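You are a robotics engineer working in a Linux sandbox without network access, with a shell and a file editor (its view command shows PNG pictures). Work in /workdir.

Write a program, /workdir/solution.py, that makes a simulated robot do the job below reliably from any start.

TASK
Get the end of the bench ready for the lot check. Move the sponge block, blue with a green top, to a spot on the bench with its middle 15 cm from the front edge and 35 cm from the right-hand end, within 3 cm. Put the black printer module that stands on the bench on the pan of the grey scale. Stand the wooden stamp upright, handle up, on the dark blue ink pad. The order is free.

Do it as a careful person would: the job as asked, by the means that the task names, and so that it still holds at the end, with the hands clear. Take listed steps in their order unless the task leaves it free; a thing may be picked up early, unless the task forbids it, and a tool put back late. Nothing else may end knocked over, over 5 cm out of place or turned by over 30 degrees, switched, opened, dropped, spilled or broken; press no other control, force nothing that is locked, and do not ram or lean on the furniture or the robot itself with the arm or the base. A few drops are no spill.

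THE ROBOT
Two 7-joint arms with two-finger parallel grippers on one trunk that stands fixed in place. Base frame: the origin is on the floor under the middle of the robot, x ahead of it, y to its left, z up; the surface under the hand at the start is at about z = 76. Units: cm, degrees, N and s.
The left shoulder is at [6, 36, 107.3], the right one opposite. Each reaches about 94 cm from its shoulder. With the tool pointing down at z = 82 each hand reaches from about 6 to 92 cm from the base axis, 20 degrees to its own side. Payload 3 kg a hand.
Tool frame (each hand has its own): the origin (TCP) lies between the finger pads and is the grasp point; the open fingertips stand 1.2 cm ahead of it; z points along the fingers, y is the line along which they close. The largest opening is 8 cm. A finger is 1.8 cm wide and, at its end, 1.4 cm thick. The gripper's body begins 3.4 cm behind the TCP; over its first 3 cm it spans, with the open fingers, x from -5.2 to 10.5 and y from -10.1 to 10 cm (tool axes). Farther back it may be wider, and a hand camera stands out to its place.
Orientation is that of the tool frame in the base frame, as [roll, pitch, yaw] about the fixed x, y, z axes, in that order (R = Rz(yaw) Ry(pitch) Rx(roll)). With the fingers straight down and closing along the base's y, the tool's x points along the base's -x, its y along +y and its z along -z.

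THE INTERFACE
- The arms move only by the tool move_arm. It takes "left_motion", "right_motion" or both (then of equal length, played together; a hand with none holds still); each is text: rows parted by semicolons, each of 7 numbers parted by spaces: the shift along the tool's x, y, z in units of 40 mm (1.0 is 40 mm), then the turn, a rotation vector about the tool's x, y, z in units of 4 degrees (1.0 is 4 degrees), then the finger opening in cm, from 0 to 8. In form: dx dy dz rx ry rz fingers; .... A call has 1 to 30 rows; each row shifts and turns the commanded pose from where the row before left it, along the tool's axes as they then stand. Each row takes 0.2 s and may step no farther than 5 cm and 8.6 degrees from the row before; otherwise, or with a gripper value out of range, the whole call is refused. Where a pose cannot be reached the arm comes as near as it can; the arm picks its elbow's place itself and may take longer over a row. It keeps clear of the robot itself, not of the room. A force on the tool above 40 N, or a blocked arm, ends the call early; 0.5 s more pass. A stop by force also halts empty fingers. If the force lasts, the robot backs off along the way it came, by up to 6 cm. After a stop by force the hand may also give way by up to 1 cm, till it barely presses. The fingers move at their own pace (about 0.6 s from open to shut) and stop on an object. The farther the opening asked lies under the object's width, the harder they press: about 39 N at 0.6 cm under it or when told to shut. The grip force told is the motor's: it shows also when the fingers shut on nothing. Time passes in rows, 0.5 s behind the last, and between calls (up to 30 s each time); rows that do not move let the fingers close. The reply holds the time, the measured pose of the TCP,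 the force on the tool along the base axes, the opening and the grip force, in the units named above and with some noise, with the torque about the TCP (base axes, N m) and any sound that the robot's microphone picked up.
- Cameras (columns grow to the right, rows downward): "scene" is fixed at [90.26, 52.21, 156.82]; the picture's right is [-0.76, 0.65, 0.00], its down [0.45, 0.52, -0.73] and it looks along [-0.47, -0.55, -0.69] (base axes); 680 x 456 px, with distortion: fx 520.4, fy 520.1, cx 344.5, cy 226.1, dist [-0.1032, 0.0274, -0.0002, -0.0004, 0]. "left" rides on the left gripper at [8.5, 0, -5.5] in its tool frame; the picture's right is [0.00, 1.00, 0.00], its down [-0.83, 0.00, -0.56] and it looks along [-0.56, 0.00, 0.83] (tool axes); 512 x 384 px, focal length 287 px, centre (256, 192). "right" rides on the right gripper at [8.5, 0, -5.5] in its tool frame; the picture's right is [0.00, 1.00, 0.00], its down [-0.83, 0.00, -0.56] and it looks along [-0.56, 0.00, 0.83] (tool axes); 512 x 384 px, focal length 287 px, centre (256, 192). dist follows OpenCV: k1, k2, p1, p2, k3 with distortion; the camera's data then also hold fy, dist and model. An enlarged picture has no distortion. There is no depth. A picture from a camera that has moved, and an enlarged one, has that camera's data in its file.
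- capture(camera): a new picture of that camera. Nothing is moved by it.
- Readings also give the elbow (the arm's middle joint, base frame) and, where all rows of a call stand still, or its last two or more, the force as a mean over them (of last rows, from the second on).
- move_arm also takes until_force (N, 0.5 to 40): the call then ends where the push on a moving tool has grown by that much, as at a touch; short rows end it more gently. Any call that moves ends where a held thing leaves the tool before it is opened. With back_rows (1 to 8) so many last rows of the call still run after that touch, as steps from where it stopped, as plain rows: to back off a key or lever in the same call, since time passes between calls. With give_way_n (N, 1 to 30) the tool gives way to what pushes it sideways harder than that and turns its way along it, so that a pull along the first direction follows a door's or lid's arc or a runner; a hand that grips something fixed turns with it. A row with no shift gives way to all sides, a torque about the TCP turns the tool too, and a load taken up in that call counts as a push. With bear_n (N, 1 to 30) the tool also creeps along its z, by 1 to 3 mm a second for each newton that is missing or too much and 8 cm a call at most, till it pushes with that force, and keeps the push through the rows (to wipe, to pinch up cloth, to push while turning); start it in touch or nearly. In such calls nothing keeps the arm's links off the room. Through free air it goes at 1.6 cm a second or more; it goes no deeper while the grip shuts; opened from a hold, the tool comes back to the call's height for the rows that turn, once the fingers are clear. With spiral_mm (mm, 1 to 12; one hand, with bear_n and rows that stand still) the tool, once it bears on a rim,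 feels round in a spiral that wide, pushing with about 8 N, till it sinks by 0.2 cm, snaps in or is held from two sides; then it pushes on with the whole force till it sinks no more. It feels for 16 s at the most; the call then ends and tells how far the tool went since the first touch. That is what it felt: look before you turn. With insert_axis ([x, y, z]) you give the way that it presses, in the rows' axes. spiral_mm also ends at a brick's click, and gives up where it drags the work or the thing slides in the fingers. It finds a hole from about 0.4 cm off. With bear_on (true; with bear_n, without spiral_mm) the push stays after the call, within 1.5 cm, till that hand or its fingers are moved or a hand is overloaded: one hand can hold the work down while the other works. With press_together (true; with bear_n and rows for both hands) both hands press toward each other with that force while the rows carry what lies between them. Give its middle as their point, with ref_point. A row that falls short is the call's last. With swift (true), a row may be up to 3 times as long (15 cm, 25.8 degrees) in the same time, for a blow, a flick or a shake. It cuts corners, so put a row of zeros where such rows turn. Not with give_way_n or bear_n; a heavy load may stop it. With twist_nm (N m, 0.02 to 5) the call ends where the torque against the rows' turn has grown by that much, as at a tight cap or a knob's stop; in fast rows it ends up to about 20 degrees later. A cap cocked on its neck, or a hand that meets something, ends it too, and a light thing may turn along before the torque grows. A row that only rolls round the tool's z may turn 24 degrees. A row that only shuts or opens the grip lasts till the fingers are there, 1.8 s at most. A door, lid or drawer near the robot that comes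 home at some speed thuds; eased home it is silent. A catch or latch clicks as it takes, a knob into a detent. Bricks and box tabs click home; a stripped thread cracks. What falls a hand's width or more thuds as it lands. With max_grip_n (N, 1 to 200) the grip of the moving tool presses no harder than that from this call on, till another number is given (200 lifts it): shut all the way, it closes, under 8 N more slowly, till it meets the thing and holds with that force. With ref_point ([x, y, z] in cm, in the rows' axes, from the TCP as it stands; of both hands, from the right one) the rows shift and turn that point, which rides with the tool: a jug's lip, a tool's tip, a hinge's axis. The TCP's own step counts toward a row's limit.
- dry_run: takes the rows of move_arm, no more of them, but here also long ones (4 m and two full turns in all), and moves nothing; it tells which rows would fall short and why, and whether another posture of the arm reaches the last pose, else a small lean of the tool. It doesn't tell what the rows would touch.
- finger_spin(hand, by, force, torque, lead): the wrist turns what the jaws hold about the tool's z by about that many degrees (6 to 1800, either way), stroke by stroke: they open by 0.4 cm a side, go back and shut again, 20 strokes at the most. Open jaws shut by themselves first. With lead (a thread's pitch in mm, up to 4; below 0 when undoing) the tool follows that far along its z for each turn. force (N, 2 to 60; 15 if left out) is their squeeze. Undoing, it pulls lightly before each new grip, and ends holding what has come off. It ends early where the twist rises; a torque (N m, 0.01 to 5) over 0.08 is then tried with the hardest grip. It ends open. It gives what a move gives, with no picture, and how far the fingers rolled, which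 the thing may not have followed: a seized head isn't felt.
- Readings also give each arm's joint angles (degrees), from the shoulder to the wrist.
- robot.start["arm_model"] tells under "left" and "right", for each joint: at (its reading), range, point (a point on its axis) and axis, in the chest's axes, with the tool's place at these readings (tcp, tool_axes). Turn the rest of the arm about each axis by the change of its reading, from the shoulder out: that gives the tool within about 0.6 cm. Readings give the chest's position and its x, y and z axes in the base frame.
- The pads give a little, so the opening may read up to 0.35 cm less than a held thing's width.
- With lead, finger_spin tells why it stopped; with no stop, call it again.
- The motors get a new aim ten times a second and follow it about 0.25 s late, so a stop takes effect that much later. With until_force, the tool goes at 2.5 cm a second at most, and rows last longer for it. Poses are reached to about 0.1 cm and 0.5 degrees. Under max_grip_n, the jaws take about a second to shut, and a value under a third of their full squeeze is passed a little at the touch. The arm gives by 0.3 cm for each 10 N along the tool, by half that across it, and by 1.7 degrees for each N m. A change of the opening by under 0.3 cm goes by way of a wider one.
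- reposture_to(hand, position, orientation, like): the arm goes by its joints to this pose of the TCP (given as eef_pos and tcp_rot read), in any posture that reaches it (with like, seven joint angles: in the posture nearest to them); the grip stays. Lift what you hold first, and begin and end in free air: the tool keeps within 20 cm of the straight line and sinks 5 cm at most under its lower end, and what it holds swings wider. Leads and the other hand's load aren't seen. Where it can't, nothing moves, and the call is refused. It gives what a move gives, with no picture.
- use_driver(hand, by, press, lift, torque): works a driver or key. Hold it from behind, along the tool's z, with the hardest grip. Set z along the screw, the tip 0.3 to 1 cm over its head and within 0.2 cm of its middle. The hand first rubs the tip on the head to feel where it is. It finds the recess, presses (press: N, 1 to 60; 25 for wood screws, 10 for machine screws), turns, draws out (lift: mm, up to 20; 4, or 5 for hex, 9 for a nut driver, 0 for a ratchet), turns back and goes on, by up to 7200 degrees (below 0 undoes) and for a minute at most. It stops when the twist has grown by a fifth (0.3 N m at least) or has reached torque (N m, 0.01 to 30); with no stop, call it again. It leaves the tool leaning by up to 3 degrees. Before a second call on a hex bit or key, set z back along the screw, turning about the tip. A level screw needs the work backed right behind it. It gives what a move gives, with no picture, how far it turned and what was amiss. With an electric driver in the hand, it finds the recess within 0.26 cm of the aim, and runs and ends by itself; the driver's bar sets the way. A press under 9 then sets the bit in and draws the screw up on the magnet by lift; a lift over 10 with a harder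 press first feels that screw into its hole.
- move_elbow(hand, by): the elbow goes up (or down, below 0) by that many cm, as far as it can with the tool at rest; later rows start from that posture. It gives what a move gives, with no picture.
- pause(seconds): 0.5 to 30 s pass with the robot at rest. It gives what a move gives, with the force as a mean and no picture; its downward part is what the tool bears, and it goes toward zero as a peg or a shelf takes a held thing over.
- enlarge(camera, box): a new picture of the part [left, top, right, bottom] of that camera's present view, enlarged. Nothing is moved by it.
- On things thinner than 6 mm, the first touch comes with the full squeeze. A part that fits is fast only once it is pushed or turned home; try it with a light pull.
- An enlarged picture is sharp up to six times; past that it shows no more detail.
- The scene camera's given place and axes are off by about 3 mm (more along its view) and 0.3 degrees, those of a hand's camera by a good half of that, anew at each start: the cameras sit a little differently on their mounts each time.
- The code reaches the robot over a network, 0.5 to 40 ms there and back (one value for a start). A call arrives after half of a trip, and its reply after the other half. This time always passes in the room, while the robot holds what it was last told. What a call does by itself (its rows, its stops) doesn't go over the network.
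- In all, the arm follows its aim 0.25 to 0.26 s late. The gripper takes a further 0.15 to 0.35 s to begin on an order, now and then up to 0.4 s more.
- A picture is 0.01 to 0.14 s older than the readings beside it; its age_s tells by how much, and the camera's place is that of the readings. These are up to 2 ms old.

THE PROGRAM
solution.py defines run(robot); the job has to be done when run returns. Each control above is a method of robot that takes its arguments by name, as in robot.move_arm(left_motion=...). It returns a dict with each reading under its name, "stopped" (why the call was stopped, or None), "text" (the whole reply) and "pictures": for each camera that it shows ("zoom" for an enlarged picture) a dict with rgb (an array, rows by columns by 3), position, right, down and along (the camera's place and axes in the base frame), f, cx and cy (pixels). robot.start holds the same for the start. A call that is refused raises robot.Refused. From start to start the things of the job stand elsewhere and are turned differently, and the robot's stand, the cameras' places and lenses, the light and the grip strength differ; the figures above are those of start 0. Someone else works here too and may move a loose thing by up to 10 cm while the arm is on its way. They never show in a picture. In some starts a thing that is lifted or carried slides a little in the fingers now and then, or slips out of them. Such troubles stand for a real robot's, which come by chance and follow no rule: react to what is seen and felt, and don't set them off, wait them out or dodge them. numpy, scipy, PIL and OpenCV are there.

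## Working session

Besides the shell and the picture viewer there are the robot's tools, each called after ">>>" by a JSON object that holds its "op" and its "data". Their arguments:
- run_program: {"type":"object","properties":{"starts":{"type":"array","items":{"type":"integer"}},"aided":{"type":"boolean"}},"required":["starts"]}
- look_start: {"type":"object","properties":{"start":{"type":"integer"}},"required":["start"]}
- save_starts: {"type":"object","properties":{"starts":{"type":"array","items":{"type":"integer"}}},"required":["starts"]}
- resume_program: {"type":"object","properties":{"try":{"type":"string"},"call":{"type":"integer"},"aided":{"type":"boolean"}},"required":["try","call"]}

Start 0 reads:
t: 0.0
left_eef_pos: [47.83, 8.12, 106.24]
left_tcp_rot: [-180.0, 0.0, -180.0]
left_force: [0.4, 0.0, 0.5]
left_torque: [0.01, 0.01, -0.02]
left_gripper_width: 8.01
left_finger_force: 0.2
left_joint angles: [27.3, -7.1, 6.2, 128.1, 0.9, 59.0, 33.0]
left_elbow: [9.41, 33.12, 139.76]
right_eef_pos: [60.47, -30.61, 103.1]
right_tcp_rot: [-180.0, 0.0, 180.0]
right_force: [-0.1, -0.2, -0.3]
right_torque: [-0.04, -0.02, -0.04]
right_gripper_width: 7.99
right_finger_force: 0.0
right_joint angles: [5.4, 2.3, 0.2, 121.9, 0.0, 55.8, 5.7]
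right_elbow: [15.08, -35.42, 138.57]
chest position: [0.01, 0.0, 107.31]
chest axes: [[1.0, 0.0, 0.0], [0.0, 1.0, 0.0], [0.0, 0.0, 1.0]]
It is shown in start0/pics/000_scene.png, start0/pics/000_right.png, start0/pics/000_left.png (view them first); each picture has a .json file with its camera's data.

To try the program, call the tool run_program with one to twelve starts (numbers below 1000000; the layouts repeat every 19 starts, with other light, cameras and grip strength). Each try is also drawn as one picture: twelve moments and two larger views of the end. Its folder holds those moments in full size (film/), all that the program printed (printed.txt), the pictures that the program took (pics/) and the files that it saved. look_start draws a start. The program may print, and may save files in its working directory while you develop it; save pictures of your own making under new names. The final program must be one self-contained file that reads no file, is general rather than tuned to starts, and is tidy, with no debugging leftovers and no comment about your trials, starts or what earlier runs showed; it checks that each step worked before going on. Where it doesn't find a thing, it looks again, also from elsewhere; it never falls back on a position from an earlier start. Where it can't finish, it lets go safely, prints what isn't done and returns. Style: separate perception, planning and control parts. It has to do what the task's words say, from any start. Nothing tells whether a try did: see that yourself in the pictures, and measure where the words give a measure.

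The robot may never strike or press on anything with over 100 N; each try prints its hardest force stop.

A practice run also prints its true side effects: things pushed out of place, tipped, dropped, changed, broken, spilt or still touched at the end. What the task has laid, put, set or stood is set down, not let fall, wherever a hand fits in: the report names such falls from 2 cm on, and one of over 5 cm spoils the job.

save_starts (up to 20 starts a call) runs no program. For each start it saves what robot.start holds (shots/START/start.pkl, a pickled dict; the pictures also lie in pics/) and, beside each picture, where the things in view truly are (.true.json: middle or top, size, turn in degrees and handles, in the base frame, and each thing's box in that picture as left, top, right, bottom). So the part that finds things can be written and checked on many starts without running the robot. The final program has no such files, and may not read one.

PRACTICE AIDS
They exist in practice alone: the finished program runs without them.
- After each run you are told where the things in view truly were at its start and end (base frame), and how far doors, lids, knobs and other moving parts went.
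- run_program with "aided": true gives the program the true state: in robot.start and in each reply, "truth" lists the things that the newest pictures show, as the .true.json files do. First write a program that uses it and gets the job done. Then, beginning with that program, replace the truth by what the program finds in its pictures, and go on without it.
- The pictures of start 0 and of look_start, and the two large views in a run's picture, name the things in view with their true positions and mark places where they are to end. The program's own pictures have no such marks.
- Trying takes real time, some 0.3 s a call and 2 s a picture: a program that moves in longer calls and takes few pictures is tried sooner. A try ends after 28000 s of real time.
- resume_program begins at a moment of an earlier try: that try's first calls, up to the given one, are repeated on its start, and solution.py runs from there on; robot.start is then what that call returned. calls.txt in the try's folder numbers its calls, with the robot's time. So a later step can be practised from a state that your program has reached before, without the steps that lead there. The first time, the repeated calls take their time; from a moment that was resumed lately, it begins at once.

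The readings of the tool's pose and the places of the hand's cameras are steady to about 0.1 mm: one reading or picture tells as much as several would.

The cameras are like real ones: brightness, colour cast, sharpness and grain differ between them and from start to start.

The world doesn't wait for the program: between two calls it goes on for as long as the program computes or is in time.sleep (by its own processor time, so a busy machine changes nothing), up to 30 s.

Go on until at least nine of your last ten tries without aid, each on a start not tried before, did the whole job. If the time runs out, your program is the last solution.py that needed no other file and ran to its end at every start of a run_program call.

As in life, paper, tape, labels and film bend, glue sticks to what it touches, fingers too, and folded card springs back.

```bash
cd /workdir; ls -laR . | head -50; cat start0/pics/*.json; nproc; free -g; python3 -c "import cv2, scipy, numpy; print(cv2.__version__, scipy.__version__, numpy.__version__)"; pip list 2>/dev/null
```

```text
.:
total 16
drwxr-xr-x  4 agent agent 4096 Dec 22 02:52 .
drwxr-xr-x 22 root  root  4096 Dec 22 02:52 ..
drwxr-xr-x  2 agent agent 4096 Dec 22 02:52 pics
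drwxr-xr-x  3 agent agent 4096 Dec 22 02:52 start0

./pics:
total 8
drwxr-xr-x 2 agent agent 4096 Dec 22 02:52 .
drwxr-xr-x 4 agent agent 4096 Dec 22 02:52 ..

./start0:
total 12
drwxr-xr-x 3 agent agent 4096 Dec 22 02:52 .
drwxr-xr-x 4 agent agent 4096 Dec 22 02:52 ..
drwxr-xr-x 2 agent agent 4096 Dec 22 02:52 pics

./start0/pics:
total 892
drwxr-xr-x 2 agent agent   4096 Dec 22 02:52 .
drwxr-xr-x 3 agent agent   4096 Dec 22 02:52 ..
-rw-r--r-- 1 agent agent    192 Jan  1  1970 000_left.json
-rw-r--r-- 1 agent agent 252326 Jan  1  1970 000_left.png
-rw-r--r-- 1 agent agent    188 Jan  1  1970 000_right.json
-rw-r--r-- 1 agent agent 231559 Jan  1  1970 000_right.png
-rw-r--r-- 1 agent agent    276 Jan  1  1970 000_scene.json
-rw-r--r-- 1 agent agent 403148 Jan  1  1970 000_scene.png
{"position": [39.38, 8.17, 111.63], "right": [0.0004, 1.0, 0.0014], "down": [0.8275, -0.0011, 0.5614], "along": [0.5614, 0.0009, -0.8275], "f": 287.2, "cx": 256.0, "cy": 192.0, "age_s": 0.022}{"position": [51.89, -30.6, 108.6], "right": [0.0005, 1.0, 0.001], "down": [0.8278, -0.001, 0.561], "along": [0.561, 0.0006, -0.8278], "f": 287.2, "cx": 256.0, "cy": 192.0, "age_s": 0.039}{"position": [90.26, 52.21, 156.82], "right": [-0.7594, 0.6506, 0.0], "down": [0.4462, 0.5208, -0.7277], "along": [-0.4735, -0.5527, -0.6858], "f": 520.4, "cx": 344.5, "cy": 226.1, "fy": 520.1, "dist": [-0.1032, 0.0274, -0.0002, -0.0004, 0], "model": "radial", "age_s": 0.074}2
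               total        used        free      shared  buff/cache   available
Mem:               3           0           3           0           0           3
Swap:              0           0           0
4.12.0 1.16.1 2.3.5
```

View /workdir/start0/pics/000_scene.png

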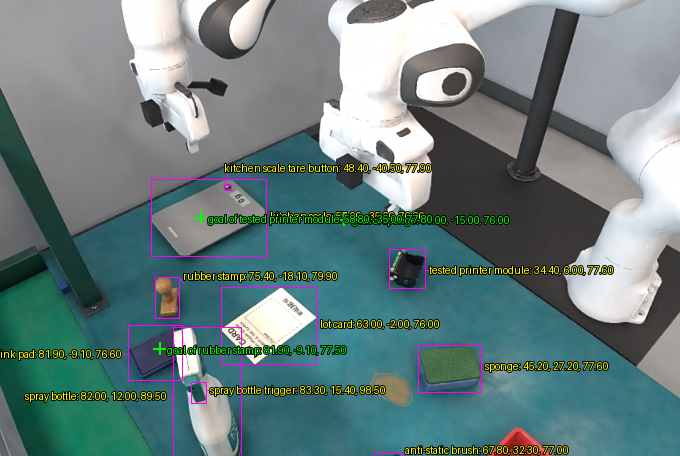

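View /workdir/start0/pics/000_right.png

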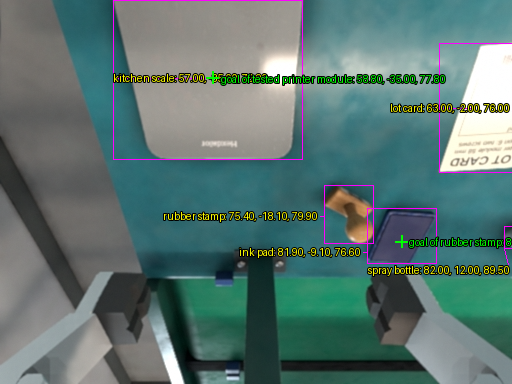

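View /workdir/start0/pics/000_left.png

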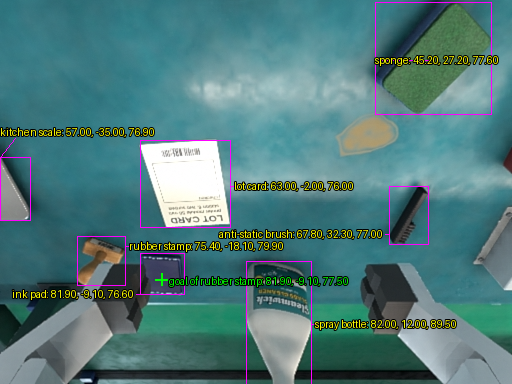

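>>> {"op": "save_starts", "data": {"starts": [0,1,2,3,4,5,6,7,8,9,10,11,12,13,14,15,16,17,18]}}

```text
shots/0: start.pkl, pics/000_scene.true.json, pics/000_right.true.json, pics/000_left.true.json
shots/1: start.pkl, pics/000_scene.true.json, pics/000_right.true.json, pics/000_left.true.json
shots/2: start.pkl, pics/000_scene.true.json, pics/000_right.true.json, pics/000_left.true.json
shots/3: start.pkl, pics/000_scene.true.json, pics/000_right.true.json, pics/000_left.true.json
shots/4: start.pkl, pics/000_scene.true.json, pics/000_right.true.json, pics/000_left.true.json
shots/5: start.pkl, pics/000_scene.true.json, pics/000_right.true.json, pics/000_left.true.json
shots/6: start.pkl, pics/000_scene.true.json, pics/000_right.true.json, pics/000_left.true.json
shots/7: start.pkl, pics/000_scene.true.json, pics/000_right.true.json, pics/000_left.true.json
shots/8: start.pkl, pics/000_scene.true.json, pics/000_right.true.json, pics/000_left.true.json
shots/9: start.pkl, pics/000_scene.true.json, pics/000_right.true.json, pics/000_left.true.json
shots/10: start.pkl, pics/000_scene.true.json, pics/000_right.true.json, pics/000_left.true.json
shots/11: start.pkl, pics/000_scene.true.json, pics/000_right.true.json, pics/000_left.true.json
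shots/12: start.pkl, pics/000_scene.true.json, pics/000_right.true.json, pics/000_left.true.json
shots/13: start.pkl, pics/000_scene.true.json, pics/000_right.true.json, pics/000_left.true.json
shots/14: start.pkl, pics/000_scene.true.json, pics/000_right.true.json, pics/000_left.true.json
shots/15: start.pkl, pics/000_scene.true.json, pics/000_right.true.json, pics/000_left.true.json
shots/16: start.pkl, pics/000_scene.true.json, pics/000_right.true.json, pics/000_left.true.json
shots/17: start.pkl, pics/000_scene.true.json, pics/000_right.true.json, pics/000_left.true.json
shots/18: start.pkl, pics/000_scene.true.json, pics/000_right.true.json, pics/000_left.true.json
```

```bash
cd /workdir; ls -R shots/0; cat shots/0/pics/000_scene.true.json; echo; python3 -c "
import pickle
d=pickle.load(open('shots/0/start.pkl','rb'))
for k,v in d.items():
    if k=='pictures':
        for c,p in v.items(): print(c,{a:(b.shape if a=='rgb' else b) for a,b in p.items()})
    else: print(k,repr(v))
"
```

```text
shots/0:
pics
start.pkl

shots/0/pics:
000_left.json
000_left.png
000_left.true.json
000_right.json
000_right.png
000_right.true.json
000_scene.json
000_scene.png
000_scene.true.json
{"time_s": 0.0, "things": [{"name": "sponge", "centre": [45.2, 27.2, 77.6], "corners": [[50.6, 27.2, 76.3], [43.1, 32.2, 76.3], [39.8, 27.2, 77.7], [47.3, 22.2, 78.9]], "top_z": 79.2, "box": [418, 345, 481, 392]}, {"name": "packing end", "top": [55.0, 10.0, 76.0], "size": [60.0, 56.0], "yaw": -90.0}, {"name": "tested printer module", "centre": [34.4, 6.0, 77.6], "size": [7.1, 6.0, 3.2], "yaw": -152.0, "tilt": 0, "foot_top_z": [76.0, 79.2], "box": [389, 249, 425, 288]}, {"name": "kitchen scale pan", "top": [58.8, -35.0, 77.8], "size": [14.6, 14.0], "yaw": -90.0}, {"name": "rubber stamp", "centre":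 [75.4, -18.1, 79.9], "size": [6.2, 3.2, 7.8], "yaw": -121.0, "tilt": 0, "foot_top_z": [76.0, 83.8], "handles": [[75.4, -18.1, 82.1]], "box": [155, 277, 179, 318]}, {"name": "ink pad", "centre": [81.9, -9.1, 76.6], "size": [10.0, 7.0, 1.2], "yaw": 175.0, "tilt": 0, "foot_top_z": [76.0, 77.2], "box": [128, 325, 182, 380]}, {"name": "kitchen scale", "centre": [57.0, -35.0, 76.9], "size": [17.0, 22.0, 1.8], "yaw": -90.0, "tilt": 0, "foot_top_z": [76.0, 77.8], "box": [151, 179, 266, 256]}, {"name": "kitchen scale tare button", "centre": [48.4, -40.5, 77.9], "handles": [[48.4, -40.5, 78.1]], "moves": "slides", "axis": [0.0, 0.0, -1.0], "now": -0.0, "shut_open": [0.0, 0.2], "box": [224, 185, 231, 190]}, {"name": "lot card", "centre": [63.0, -2.0, 76.0], "size": [10.5, 14.8, 0.1], "yaw": -86.0, "tilt": 0, "foot_top_z": [76.0, 76.1], "box": [221, 287, 316, 364]}, {"name": "spray bottle trigger", "centre": [83.3, 15.4, 98.5], "handles": [[83.5, 16.1, 98.0]], "moves": "turns", "axis": [-0.94, 0.34, 0.0], "pivot": [83.1, 15.1, 100.8], "now": -0.0, "shut_open": [0.0, 20.0], "box": [191, 382, 206, 403]}, {"name": "spray bottle", "centre": [82.0, 12.0, 89.5], "size": [11.1, 5.8, 27.0], "yaw": -110.0, "tilt": 0, "foot_top_z": [76.0, 103.0], "box": [173, 327, 241, 467]}, {"name": "anti-static brush", "centre": [67.8, 32.3, 77.0], "size": [10.5, 2.0, 2.1], "yaw": -10.0, "tilt": 90, "foot_top_z": [76.0, 78.0], "box": [374, 453, 401, 467]}]}
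stopped None
text 't: 0.0\nleft_eef_pos: [47.83, 8.12, 106.24]\nleft_tcp_rot: [-180.0, 0.0, -180.0]\nleft_force: [0.4, 0.0, 0.5]\nleft_torque: [0.01, 0.01, -0.02]\nleft_gripper_width: 8.01\nleft_finger_force: 0.2\nleft_joint angles: [27.3, -7.1, 6.2, 128.1, 0.9, 59.0, 33.0]\nleft_elbow: [9.41, 33.12, 139.76]\nright_eef_pos: [60.47, -30.61, 103.1]\nright_tcp_rot: [-180.0, 0.0, 180.0]\nright_force: [-0.1, -0.2, -0.3]\nright_torque: [-0.04, -0.02, -0.04]\nright_gripper_width: 7.99\nright_finger_force: 0.0\nright_joint angles: [5.4, 2.3, 0.2, 121.9, 0.0, 55.8, 5.7]\nright_elbow: [15.08, -35.42, 138.57]\nchest position: [0.01, 0.0, 107.31]\nchest axes: [[1.0, 0.0, 0.0], [0.0, 1.0, 0.0], [0.0, 0.0, 1.0]]'
t 0.0
left_eef_pos [47.83, 8.12, 106.24]
left_tcp_rot [-180.0, 0.0, -180.0]
left_force [0.4, 0.0, 0.5]
left_torque [0.01, 0.01, -0.02]
left_gripper_width 8.01
left_finger_force 0.2
left_joint angles [27.3, -7.1, 6.2, 128.1, 0.9, 59.0, 33.0]
left_elbow [9.41, 33.12, 139.76]
right_eef_pos [60.47, -30.61, 103.1]
right_tcp_rot [-180.0, 0.0, 180.0]
right_force [-0.1, -0.2, -0.3]
right_torque [-0.04, -0.02, -0.04]
right_gripper_width 7.99
right_finger_force 0.0
right_joint angles [5.4, 2.3, 0.2, 121.9, 0.0, 55.8, 5.7]
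right_elbow [15.08, -35.42, 138.57]
chest position [0.01, 0.0, 107.31]
chest axes [[1.0, 0.0, 0.0], [0.0, 1.0, 0.0], [0.0, 0.0, 1.0]]
scene {'position': array([ 90.26,  52.21, 156.82]), 'right': array([-0.7594,  0.6506,  0.    ]), 'down': array([ 0.4462,  0.5208, -0.7277]), 'along': array([-0.4735, -0.5527, -0.6858]), 'f': 520.4, 'cx': 344.5, 'cy': 226.1, 'fy': 520.1, 'dist': array([-0.1032,  0.0274, -0.0002, -0.0004,  0.    ]), 'model': 'radial', 'age_s': 0.074, 'rgb': (456, 680, 3)}
right {'position': array([ 51.89, -30.6 , 108.6 ]), 'right': array([5.e-04, 1.e+00, 1.e-03]), 'down': array([ 0.8278, -0.001 ,  0.561 ]), 'along': array([ 5.610e-01,  6.000e-04, -8.278e-01]), 'f': 287.2, 'cx': 256.0, 'cy': 192.0, 'age_s': 0.039, 'rgb': (384, 512, 3)}
left {'position': array([ 39.38,   8.17, 111.63]), 'right': array([4.0e-04, 1.0e+00, 1.4e-03]), 'down': array([ 0.8275, -0.0011,  0.5614]), 'along': array([ 0.5614,  0.0009, -0.8275]), 'f': 287.2, 'cx': 256.0, 'cy': 192.0, 'age_s': 0.022, 'rgb': (384, 512, 3)}
arm_model {'left': {'at': [27.27, -7.08, 6.24, 128.08, 0.9, 58.96, 33.01], 'range': [[-164.0, 164.0], [-99.0, 99.0], [-164.0, 164.0], [6.0, 174.0], [-164.0, 164.0], [-33.0, 179.0], [-209.0, 119.0]], 'point': [[6.0, 36.0, 0.0], [6.0, 36.0, 0.0], [2.54, 37.78, 31.36], [9.36, 33.26, 32.37], [40.45, 12.91, 19.64], [40.45, 12.91, 19.64], [47.83, 8.12, 8.94]], 'axis': [[0.0, 0.0, -1.0], [0.4582, 0.8889, 0.0], [0.1095, -0.0564, -0.9924], [0.5513, 0.8342, 0.0134], [-0.7186, 0.4667, 0.5156], [0.5446, 0.8387, 0.0], [0.0, 0.0, 1.0]], 'slides': [False, False, False, False, False, False, False], 'tcp': [47.83, 8.12, -1.06], 'tool_axes': [[-1.0, -0.0001, 0.0], [-0.0001, 1.0, 0.0], [0.0, 0.0, -1.0]]}, 'right': {'at': [5.45, 2.31, 0.23, 121.87, -0.02, 55.82, 5.69], 'range': [[-164.0, 164.0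], [-99.0, 99.0], [-164.0, 164.0], [6.0, 174.0], [-164.0, 164.0], [-33.0, 179.0], [-209.0, 119.0]], 'point': [[6.0, -36.0, 0.0], [6.0, -36.0, 0.0], [7.27, -35.88, 31.57], [15.47, -35.06, 31.24], [51.69, -31.46, 16.5], [51.69, -31.46, 16.5], [60.45, -30.59, 5.8]], 'axis': [[0.0, 0.0, 1.0], [-0.095, 0.9955, 0.0], [0.0401, 0.0038, 0.9992], [-0.099, 0.9951, 0.0002], [0.8233, 0.082, -0.5617], [-0.0991, 0.9951, -0.0001], [0.0, -0.0001, -1.0]], 'slides': [False, False, False, False, False, False, False], 'tcp': [60.45, -30.59, -4.2], 'tool_axes': [[-1.0, 0.0001, 0.0], [0.0001, 1.0, -0.0001], [0.0, -0.0001, -1.0]]}}
```

```bash
cd /workdir; mkdir -p dev; cat > dev/mont.py <<'E'
import pickle, numpy as np, cv2, sys, json
S=range(19)
for cam in ['scene','left','right']:
    ims=[]
    for s in S:
        d=pickle.load(open(f'shots/{s}/start.pkl','rb'))
        im=np.ascontiguousarray(d['pictures'][cam]['rgb'][:,:,::-1])
        im=cv2.resize(im,(680,456)) if cam=='scene' else im
        cv2.putText(im,str(s),(5,25),0,0.9,(0,255,255),2)
        ims.append(im)
    ims.append(np.zeros_like(ims[0]))
    if cam=='scene':
        for k in range(5):
            q=ims[4*k:4*k+4]
            cv2.imwrite(f'dev/m_{cam}{k}.png',np.vstack([np.hstack(q[:2]),np.hstack(q[2:])]))
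    else:
        m=np.vstack([np.hstack(ims[4*k:4*k+4]) for k in range(5)])
        cv2.imwrite(f'dev/m_{cam}.jpg',m)
for s in S:
    d=pickle.load(open(f'shots/{s}/start.pkl','rb'))
    print('==',s,d['left_eef_pos'],d['right_eef_pos'],d['left_tcp_rot'],d['right_tcp_rot'],d['chest position'],d['pictures']['scene']['position'],d['pictures']['scene']['rgb'].shape,d['pictures']['scene']['f'],d['arm_model']['left']['point'][0])
    seen={}
    for cam in ['scene','left','right']:
        for t in json.load(open(f'shots/{s}/pics/000_{cam}.true.json'))['things']:
            seen.setdefault(t['name'],[t,''])[1]+=cam[0]
    for n,(t,c) in seen.items():
        if 'trigger' in n or 'tare' in n: continue
        print('  ',n,c,t.get('centre',t.get('top')),t.get('size'),t.get('yaw'),t.get('tilt'))
E
python3 dev/mont.py
```

```text
== 0 [47.83, 8.12, 106.24] [60.47, -30.61, 103.1] [-180.0, 0.0, -180.0] [-180.0, 0.0, 180.0] [0.01, 0.0, 107.31] [ 90.26  52.21 156.82] (456, 680, 3) 520.4 [6.0, 36.0, 0.0]
   sponge slr [45.2, 27.2, 77.6] None None None
   packing end slr [55.0, 10.0, 76.0] [60.0, 56.0] -90.0 None
   tested printer module slr [34.4, 6.0, 77.6] [7.1, 6.0, 3.2] -152.0 0
   kitchen scale pan slr [58.8, -35.0, 77.8] [14.6, 14.0] -90.0 None
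   rubber stamp slr [75.4, -18.1, 79.9] [6.2, 3.2, 7.8] -121.0 0
   ink pad slr [81.9, -9.1, 76.6] [10.0, 7.0, 1.2] 175.0 0
   kitchen scale slr [57.0, -35.0, 76.9] [17.0, 22.0, 1.8] -90.0 0
   lot card slr [63.0, -2.0, 76.0] [10.5, 14.8, 0.1] -86.0 0
   spray bottle slr [82.0, 12.0, 89.5] [11.1, 5.8, 27.0] -110.0 0
   anti-static brush slr [67.8, 32.3, 77.0] [10.5, 2.0, 2.1] -10.0 90
== 1 [66.38, 14.85, 102.04] [55.99, -32.0, 97.72] [-180.0, 0.0, 180.0] [180.0, 0.0, 180.0] [0.01, -0.01, 107.3] [ 46.43  76.33 150.21] (456, 680, 3) 420.0 [6.0, 36.0, 0.0]
   sponge slr [78.1, 29.0, 77.6] None None None
   packing end slr [65.0, 15.0, 76.0] [60.0, 56.0] -90.0 None
   tested printer module slr [44.1, 3.3, 77.6] [7.1, 6.0, 3.2] -39.0 0
   kitchen scale pan slr [68.8, -30.0, 77.8] [14.6, 14.0] -90.0 None
   rubber stamp slr [85.3, -13.1, 79.9] [6.2, 3.2, 7.8] -58.0 0
   ink pad slr [63.5, -10.2, 76.6] [10.0, 7.0, 1.2] 152.0 0
   kitchen scale slr [67.0, -30.0, 76.9] [17.0, 22.0, 1.8] -90.0 0
   lot card slr [73.0, 3.0, 76.0] [10.5, 14.8, 0.1] -86.0 0
   spray bottle slr [92.0, 17.0, 89.5] [11.1, 5.8, 27.0] -110.0 0
   anti-static brush slr [77.8, 37.3, 77.0] [10.5, 2.0, 2.1] -10.0 90
== 2 [51.68, 20.86, 96.91] [66.11, -20.75, 98.85] [-180.0, 0.0, -180.0] [-180.0, 0.0, 180.0] [0.01, 0.01, 107.29] [121.24  55.35 192.06] (456, 680, 3) 555.3 [6.0, 36.0, 0.0]
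   sponge slr [55.0, 19.0, 77.6] None None None
   packing end slr [65.0, 20.0, 76.0] [60.0, 56.0] -90.0 None
   tested printer module slr [42.2, 27.0, 77.6] [7.1, 6.0, 3.2] -6.0 0
   kitchen scale pan slr [68.8, -25.0, 77.8] [14.6, 14.0] -90.0 None
   rubber stamp slr [84.0, 1.1, 79.9] [6.2, 3.2, 7.8] 110.0 0
   ink pad slr [54.9, -3.1, 76.6] [10.0, 7.0, 1.2] -88.0 0
   kitchen scale slr [67.0, -25.0, 76.9] [17.0, 22.0, 1.8] -90.0 0
   lot card slr [73.0, 8.0, 76.0] [10.5, 14.8, 0.1] -86.0 0
   anti-static brush slr [77.9, 42.3, 77.0] [10.5, 2.0, 2.1] -10.0 90
   spray bottle slr [92.0, 22.0, 89.5] [11.1, 5.8, 27.0] -110.0 0
== 3 [49.05, 26.38, 104.98] [54.89, -19.27, 96.97] [-180.0, 0.0, -180.0] [-180.0, 0.0, 180.0] [-0.02, 0.0, 107.31] [115.47 136.4  184.71] (456, 680, 3) 555.3 [6.0, 36.0, 0.0]
   sponge slr [60.1, 22.3, 77.6] None None None
   packing end slr [65.0, 20.0, 76.0] [60.0, 56.0] -90.0 None
   tested printer module slr [60.1, 8.8, 77.6] [7.1, 6.0, 3.2] -110.0 0
   kitchen scale pan slr [68.8, -25.0, 77.8] [14.6, 14.0] -90.0 None
   rubber stamp slr [90.8, 4.0, 79.9] [6.2, 3.2, 7.8] 22.0 0
   ink pad slr [73.5, -3.3, 76.6] [10.0, 7.0, 1.2] -169.0 0
   kitchen scale slr [67.0, -25.0, 76.9] [17.0, 22.0, 1.8] -90.0 0
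   lot card slr [73.0, 8.0, 76.0] [10.5, 14.8, 0.1] -86.0 0
   anti-static brush slr [77.8, 42.3, 77.0] [10.5, 2.0, 2.1] -10.0 90
== 4 [58.62, 21.0, 106.05] [48.33, -23.2, 106.38] [-180.0, 0.0, -180.0] [180.0, 0.0, -180.0] [0.0, 0.0, 107.31] [ 98.88  28.61 162.7 ] (456, 680, 3) 471.9 [6.0, 36.0, 0.0]
   sponge slr [60.5, 20.3, 77.6] None None None
   packing end slr [55.0, 10.0, 76.0] [60.0, 56.0] -90.0 None
   tested printer module slr [42.9, 21.0, 77.6] [7.1, 6.0, 3.2] 136.0 0
   kitchen scale pan slr [58.8, -35.0, 77.8] [14.6, 14.0] -90.0 None
   rubber stamp slr [79.6, 1.1, 79.9] [6.2, 3.2, 7.8] -20.0 0
   ink pad slr [67.7, -20.0, 76.6] [10.0, 7.0, 1.2] 175.0 0
   spray bottle slr [82.0, 12.0, 89.5] [11.1, 5.8, 27.0] -110.0 0
   anti-static brush slr [67.9, 32.3, 77.0] [10.5, 2.0, 2.1] -10.0 90
   kitchen scale slr [57.0, -35.0, 76.9] [17.0, 22.0, 1.8] -90.0 0
   lot card slr [63.0, -2.0, 76.0] [10.5, 14.8, 0.1] -86.0 0
   emergency stop button slr [73.5, 52.0, 83.8] None None None
   reject bin slr [53.5, 51.0, 78.7] [17.0, 12.5, 5.5] -90.0 0
== 5 [49.51, 20.92, 107.18] [60.36, -28.38, 98.83] [-180.0, 0.0, -180.0] [180.0, 0.0, -180.0] [-0.01, 0.03, 107.32] [116.46   8.8  162.03] (456, 680, 3) 408.4 [6.0, 36.0, 0.0]
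   sponge slr [57.7, 8.5, 77.6] None None None
   packing end slr [65.0, 20.0, 76.0] [60.0, 56.0] -90.0 None
   tested printer module slr [37.6, 5.9, 77.6] [7.1, 6.0, 3.2] 20.0 0
   kitchen scale pan slr [68.8, -25.0, 77.8] [14.6, 14.0] -90.0 None
   rubber stamp slr [86.1, 2.1, 79.9] [6.2, 3.2, 7.8] -109.0 0
   ink pad slr [68.0, -7.3, 76.6] [10.0, 7.0, 1.2] -19.0 0
   kitchen scale slr [67.0, -25.0, 76.9] [17.0, 22.0, 1.8] -90.0 0
   lot card slr [73.0, 8.0, 76.0] [10.5, 14.8, 0.1] -86.0 0
== 6 [35.33, 66.04, 101.92] [61.46, -24.02, 97.04] [-180.0, 0.0, 180.0] [-180.0, 0.0, -180.0] [-0.03, -0.01, 107.29] [122.7   25.23 167.4 ] (456, 680, 3) 440.1 [6.0, 36.0, 0.0]
   sponge slr [71.6, 26.4, 77.6] None None None
   packing end slr [70.0, 25.0, 76.0] [60.0, 56.0] -90.0 None
   tested printer module slr [45.0, 18.6, 77.6] [7.1, 6.0, 3.2] -162.0 0
   kitchen scale pan slr [73.8, -20.0, 77.8] [14.6, 14.0] -90.0 None
   rubber stamp slr [87.3, -5.1, 79.9] [6.2, 3.2, 7.8] -120.0 0
   ink pad slr [61.7, -1.1, 76.6] [10.0, 7.0, 1.2] -79.0 0
   kitchen scale slr [72.0, -20.0, 76.9] [17.0, 22.0, 1.8] -90.0 0
   reject bin slr [68.5, 66.0, 78.7] [17.0, 12.5, 5.5] -90.0 0
== 7 [48.72, 22.95, 105.57] [47.94, -20.77, 97.68] [-180.0, 0.0, 180.0] [-180.0, 0.0, 180.0] [0.01, 0.01, 107.3] [ 47.03  88.81 140.95] (456, 680, 3) 435.8 [6.0, 36.0, 0.0]
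   sponge slr [64.2, 32.1, 77.6] None None None
   packing end slr [55.0, 20.0, 76.0] [60.0, 56.0] -90.0 None
   tested printer module slr [36.2, 24.8, 77.6] [7.1, 6.0, 3.2] -80.0 0
   kitchen scale pan slr [58.8, -25.0, 77.8] [14.6, 14.0] -90.0 None
   rubber stamp slr [84.0, -8.2, 79.9] [6.2, 3.2, 7.8] 91.0 0
   ink pad slr [74.5, -1.7, 76.6] [10.0, 7.0, 1.2] -177.0 0
   kitchen scale slr [57.0, -25.0, 76.9] [17.0, 22.0, 1.8] -90.0 0
   lot card slr [63.0, 8.0, 76.0] [10.5, 14.8, 0.1] -86.0 0
   spray bottle slr [82.0, 22.0, 89.5] [11.1, 5.8, 27.0] -110.0 0
   anti-static brush slr [67.8, 42.3, 77.0] [10.5, 2.0, 2.1] -10.0 90
== 8 [55.2, 22.79, 99.22] [61.38, -17.72, 106.72] [180.0, 0.0, -180.0] [180.0, 0.0, -180.0] [0.01, -0.01, 107.28] [  7.36 -95.93 155.36] (456, 680, 3) 555.3 [6.0, 36.0, 0.0]
   sponge slr [55.5, 33.8, 77.6] None None None
   packing end slr [55.0, 20.0, 76.0] [60.0, 56.0] -90.0 None
   tested printer module slr [58.7, 22.3, 77.6] [7.1, 6.0, 3.2] -77.0 0
   kitchen scale pan slr [58.8, -25.0, 77.8] [14.6, 14.0] -90.0 None
   rubber stamp slr [80.6, -1.6, 79.9] [6.2, 3.2, 7.8] -134.0 0
   ink pad slr [47.3, -7.3, 76.6] [10.0, 7.0, 1.2] 126.0 0
   lot card slr [63.0, 8.0, 76.0] [10.5, 14.8, 0.1] -86.0 0
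   spray bottle slr [82.0, 22.0, 89.5] [11.1, 5.8, 27.0] -110.0 0
   kitchen scale slr [57.0, -25.0, 76.9] [17.0, 22.0, 1.8] -90.0 0
   anti-static brush slr [67.8, 42.3, 77.0] [10.5, 2.0, 2.1] -10.0 90
   reject bin slr [53.5, 61.0, 78.7] [17.0, 12.5, 5.5] -90.0 0
== 9 [58.54, 34.77, 105.24] [68.63, -12.15, 98.64] [-180.0, 0.0, -180.0] [180.0, 0.0, -180.0] [-0.02, 0.0, 107.29] [ 11.56  80.74 143.94] (456, 680, 3) 389.1 [6.0, 36.0, 0.0]
   sponge slr [60.0, 45.4, 77.6] None None None
   packing end slr [60.0, 25.0, 76.0] [60.0, 56.0] -90.0 None
   tested printer module slr [43.9, 25.8, 77.6] [7.1, 6.0, 3.2] 11.0 0
   kitchen scale pan slr [63.8, -20.0, 77.8] [14.6, 14.0] -90.0 None
   rubber stamp slr [71.0, 1.7, 79.9] [6.2, 3.2, 7.8] -89.0 0
   ink pad slr [48.9, 14.2, 76.6] [10.0, 7.0, 1.2] 55.0 0
   kitchen scale slr [62.0, -20.0, 76.9] [17.0, 22.0, 1.8] -90.0 0
   lot card slr [68.0, 13.0, 76.0] [10.5, 14.8, 0.1] -86.0 0
   anti-static brush slr [72.9, 47.3, 77.0] [10.5, 2.0, 2.1] -10.0 90
   spray bottle slr [87.0, 27.0, 89.5] [11.1, 5.8, 27.0] -110.0 0
   reject bin slr [58.5, 66.0, 78.7] [17.0, 12.5, 5.5] -90.0 0
   emergency stop button slr [78.5, 67.0, 83.8] None None None
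== 10 [63.98, 28.11, 101.76] [48.28, -22.48, 105.93] [-180.0, 0.0, 180.0] [180.0, 0.0, -180.0] [-0.01, 0.0, 107.31] [117.03   9.75 161.57] (456, 680, 3) 405.3 [6.0, 36.0, 0.0]
   sponge slr [48.9, 25.0, 77.6] None None None
   packing end slr [65.0, 25.0, 76.0] [60.0, 56.0] -90.0 None
   tested printer module slr [38.8, 12.2, 77.6] [7.1, 6.0, 3.2] 164.0 0
   kitchen scale pan slr [68.8, -20.0, 77.8] [14.6, 14.0] -90.0 None
   rubber stamp slr [82.0, -4.1, 79.9] [6.2, 3.2, 7.8] 64.0 0
   ink pad slr [68.0, 0.7, 76.6] [10.0, 7.0, 1.2] 5.0 0
   lot card slr [73.0, 13.0, 76.0] [10.5, 14.8, 0.1] -86.0 0
   spray bottle slr [92.0, 27.0, 89.5] [11.1, 5.8, 27.0] -110.0 0
   anti-static brush slr [77.9, 47.3, 77.0] [10.5, 2.0, 2.1] -10.0 90
   kitchen scale slr [67.0, -20.0, 76.9] [17.0, 22.0, 1.8] -90.0 0
   reject bin slr [63.5, 66.0, 78.7] [17.0, 12.5, 5.5] -90.0 0
== 11 [54.44, 26.43, 103.0] [57.52, -25.8, 106.57] [-180.0, 0.0, 180.0] [-180.0, 0.0, 180.0] [0.01, -0.0, 107.28] [ 95.01  29.46 168.57] (456, 680, 3) 476.3 [6.0, 36.0, 0.0]
   sponge slr [50.5, 38.8, 77.6] None None None
   packing end slr [55.0, 20.0, 76.0] [60.0, 56.0] -90.0 None
   tested printer module slr [48.9, 15.8, 77.6] [7.1, 6.0, 3.2] -72.0 0
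   kitchen scale pan slr [58.8, -25.0, 77.8] [14.6, 14.0] -90.0 None
   rubber stamp slr [77.3, -9.3, 79.9] [6.2, 3.2, 7.8] -175.0 0
   ink pad slr [47.7, -3.1, 76.6] [10.0, 7.0, 1.2] 73.0 0
   kitchen scale slr [57.0, -25.0, 76.9] [17.0, 22.0, 1.8] -90.0 0
   spray bottle slr [82.0, 22.0, 89.5] [11.1, 5.8, 27.0] -110.0 0
   anti-static brush slr [67.9, 42.3, 77.0] [10.5, 2.0, 2.1] -10.0 90
   lot card slr [63.0, 8.0, 76.0] [10.5, 14.8, 0.1] -86.0 0
   reject bin slr [53.5, 61.0, 78.7] [17.0, 12.5, 5.5] -90.0 0
== 12 [59.94, 32.94, 105.91] [63.61, -25.06, 104.44] [-180.0, 0.0, -180.0] [180.0, 0.0, -180.0] [0.01, -0.01, 107.29] [111.6   90.3  174.71] (456, 680, 3) 555.3 [6.0, 36.0, 0.0]
   sponge slr [58.4, 33.8, 77.6] None None None
   packing end slr [65.0, 20.0, 76.0] [60.0, 56.0] -90.0 None
   tested printer module slr [47.8, 22.1, 77.6] [7.1, 6.0, 3.2] 49.0 0
   kitchen scale pan slr [68.8, -25.0, 77.8] [14.6, 14.0] -90.0 None
   rubber stamp slr [91.1, 9.5, 79.9] [6.2, 3.2, 7.8] -169.0 0
   ink pad slr [59.8, -1.5, 76.6] [10.0, 7.0, 1.2] 95.0 0
   kitchen scale slr [67.0, -25.0, 76.9] [17.0, 22.0, 1.8] -90.0 0
   anti-static brush slr [77.9, 42.3, 77.0] [10.5, 2.0, 2.1] -10.0 90
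   spray bottle slr [92.0, 22.0, 89.5] [11.1, 5.8, 27.0] -110.0 0
   reject bin slr [63.5, 61.0, 78.7] [17.0, 12.5, 5.5] -90.0 0
   lot card slr [73.0, 8.0, 76.0] [10.5, 14.8, 0.1] -86.0 0
   emergency stop button slr [83.5, 62.0, 83.8] None None None
== 13 [55.24, 31.45, 101.6] [57.95, -27.82, 97.79] [180.0, 0.0, -180.0] [180.0, 0.0, -180.0] [0.02, -0.01, 107.31] [108.21  13.14 165.4 ] (456, 680, 3) 443.8 [6.0, 36.0, 0.0]
   sponge slr [49.6, 22.5, 77.6] None None None
   packing end slr [60.0, 20.0, 76.0] [60.0, 56.0] -90.0 None
   tested printer module slr [46.1, 34.2, 77.6] [7.1, 6.0, 3.2] 67.0 0
   kitchen scale pan slr [63.8, -25.0, 77.8] [14.6, 14.0] -90.0 None
   rubber stamp slr [83.0, -9.8, 79.9] [6.2, 3.2, 7.8] 71.0 0
   ink pad slr [61.8, -3.9, 76.6] [10.0, 7.0, 1.2] 136.0 0
   kitchen scale slr [62.0, -25.0, 76.9] [17.0, 22.0, 1.8] -90.0 0
   anti-static brush slr [72.8, 42.3, 77.0] [10.5, 2.0, 2.1] -10.0 90
   spray bottle slr [87.0, 22.0, 89.5] [11.1, 5.8, 27.0] -110.0 0
   lot card slr [68.0, 8.0, 76.0] [10.5, 14.8, 0.1] -86.0 0
   reject bin slr [58.5, 61.0, 78.7] [17.0, 12.5, 5.5] -90.0 0
   emergency stop button slr [78.5, 62.0, 83.8] None None None
== 14 [53.04, 29.06, 97.58] [55.94, -19.4, 107.78] [180.0, 0.0, 180.0] [180.0, 0.0, -180.0] [-0.0, 0.01, 107.3] [111.03  12.3  167.12] (456, 680, 3) 429.9 [6.0, 36.0, 0.0]
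   sponge slr [67.0, 24.2, 77.6] None None None
   packing end slr [65.0, 20.0, 76.0] [60.0, 56.0] -90.0 None
   tested printer module slr [54.6, 23.6, 77.6] [7.1, 6.0, 3.2] 103.0 0
   kitchen scale pan slr [68.8, -25.0, 77.8] [14.6, 14.0] -90.0 None
   rubber stamp slr [85.2, 1.3, 79.9] [6.2, 3.2, 7.8] -159.0 0
   ink pad slr [58.4, -8.5, 76.6] [10.0, 7.0, 1.2] 51.0 0
   kitchen scale slr [67.0, -25.0, 76.9] [17.0, 22.0, 1.8] -90.0 0
   anti-static brush slr [77.9, 42.3, 77.0] [10.5, 2.0, 2.1] -10.0 90
   lot card slr [73.0, 8.0, 76.0] [10.5, 14.8, 0.1] -86.0 0
   reject bin slr [63.5, 61.0, 78.7] [17.0, 12.5, 5.5] -90.0 0
   spray bottle slr [92.0, 22.0, 89.5] [11.1, 5.8, 27.0] -110.0 0
== 15 [59.15, 29.45, 97.64] [48.71, -16.39, 101.19] [-180.0, 0.0, 180.0] [-180.0, 0.0, -180.0] [-0.0, -0.01, 107.32] [ 80.32 -59.57 144.86] (456, 680, 3) 433.1 [6.0, 36.0, 0.0]
   sponge slr [73.7, 28.2, 77.6] None None None
   packing end slr [65.0, 25.0, 76.0] [60.0, 56.0] -90.0 None
   tested printer module slr [37.6, 15.7, 77.6] [7.1, 6.0, 3.2] -168.0 0
   kitchen scale pan slr [68.8, -20.0, 77.8] [14.6, 14.0] -90.0 None
   rubber stamp slr [73.0, -5.4, 79.9] [6.2, 3.2, 7.8] 34.0 0
   ink pad slr [58.1, 2.8, 76.6] [10.0, 7.0, 1.2] 29.0 0
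   kitchen scale slr [67.0, -20.0, 76.9] [17.0, 22.0, 1.8] -90.0 0
   lot card slr [73.0, 13.0, 76.0] [10.5, 14.8, 0.1] -86.0 0
   anti-static brush slr [77.9, 47.3, 77.0] [10.5, 2.0, 2.1] -10.0 90
   spray bottle slr [92.0, 27.0, 89.5] [11.1, 5.8, 27.0] -110.0 0
   reject bin slr [63.5, 66.0, 78.7] [17.0, 12.5, 5.5] -90.0 0
== 16 [63.81, 19.51, 107.36] [63.04, -24.21, 103.08] [-180.0, 0.0, 180.0] [180.0, 0.0, -180.0] [-0.01, -0.0, 107.3] [ 25.58  72.32 157.7 ] (456, 680, 3) 380.1 [6.0, 36.0, 0.0]
   sponge slr [63.7, 24.4, 77.6] None None None
   packing end slr [55.0, 20.0, 76.0] [60.0, 56.0] -90.0 None
   tested printer module slr [45.1, -5.8, 77.6] [7.1, 6.0, 3.2] -173.0 0
   kitchen scale pan slr [58.8, -25.0, 77.8] [14.6, 14.0] -90.0 None
   rubber stamp slr [82.1, 11.5, 79.9] [6.2, 3.2, 7.8] -12.0 0
   ink pad slr [60.3, -8.9, 76.6] [10.0, 7.0, 1.2] -95.0 0
   kitchen scale slr [57.0, -25.0, 76.9] [17.0, 22.0, 1.8] -90.0 0
   spray bottle slr [82.0, 22.0, 89.5] [11.1, 5.8, 27.0] -110.0 0
   lot card slr [63.0, 8.0, 76.0] [10.5, 14.8, 0.1] -86.0 0
   anti-static brush slr [67.9, 42.3, 77.0] [10.5, 2.0, 2.1] -10.0 90
== 17 [51.04, 27.68, 102.38] [51.02, -17.05, 105.76] [-180.0, 0.0, 180.0] [-180.0, 0.0, -180.0] [0.01, -0.0, 107.31] [  6.49  76.06 138.42] (456, 680, 3) 433.1 [6.0, 36.0, 0.0]
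   sponge slr [50.1, 32.3, 77.6] None None None
   packing end slr [65.0, 20.0, 76.0] [60.0, 56.0] -90.0 None
   tested printer module slr [39.2, 14.2, 77.6] [7.1, 6.0, 3.2] 42.0 0
   kitchen scale pan slr [68.8, -25.0, 77.8] [14.6, 14.0] -90.0 None
   rubber stamp slr [60.6, -8.4, 79.9] [6.2, 3.2, 7.8] 7.0 0
   ink pad slr [57.3, 1.8, 76.6] [10.0, 7.0, 1.2] -88.0 0
   kitchen scale slr [67.0, -25.0, 76.9] [17.0, 22.0, 1.8] -90.0 0
   lot card slr [73.0, 8.0, 76.0] [10.5, 14.8, 0.1] -86.0 0
   anti-static brush slr [77.9, 42.3, 77.0] [10.5, 2.0, 2.1] -10.0 90
   reject bin slr [63.5, 61.0, 78.7] [17.0, 12.5, 5.5] -90.0 0
   spray bottle slr [92.0, 22.0, 89.5] [11.1, 5.8, 27.0] -110.0 0
== 18 [52.06, 24.07, 98.52] [52.6, -13.73, 104.29] [-180.0, 0.0, 180.0] [180.0, 0.0, -180.0] [-0.01, -0.02, 107.3] [102.92  39.14 168.49] (456, 680, 3) 493.0 [6.0, 36.0, 0.0]
   sponge slr [64.4, 33.9, 77.6] None None None
   packing end slr [65.0, 25.0, 76.0] [60.0, 56.0] -90.0 None
   tested printer module slr [59.2, 12.2, 77.6] [7.1, 6.0, 3.2] 24.0 0
   kitchen scale pan slr [68.8, -20.0, 77.8] [14.6, 14.0] -90.0 None
   rubber stamp slr [86.2, 0.2, 79.9] [6.2, 3.2, 7.8] 28.0 0
   ink pad slr [69.5, -2.3, 76.6] [10.0, 7.0, 1.2] 140.0 0
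   kitchen scale slr [67.0, -20.0, 76.9] [17.0, 22.0, 1.8] -90.0 0
   lot card slr [73.0, 13.0, 76.0] [10.5, 14.8, 0.1] -86.0 0
   anti-static brush slr [77.9, 47.3, 77.0] [10.5, 2.0, 2.1] -10.0 90
   spray bottle slr [92.0, 27.0, 89.5] [11.1, 5.8, 27.0] -110.0 0
```

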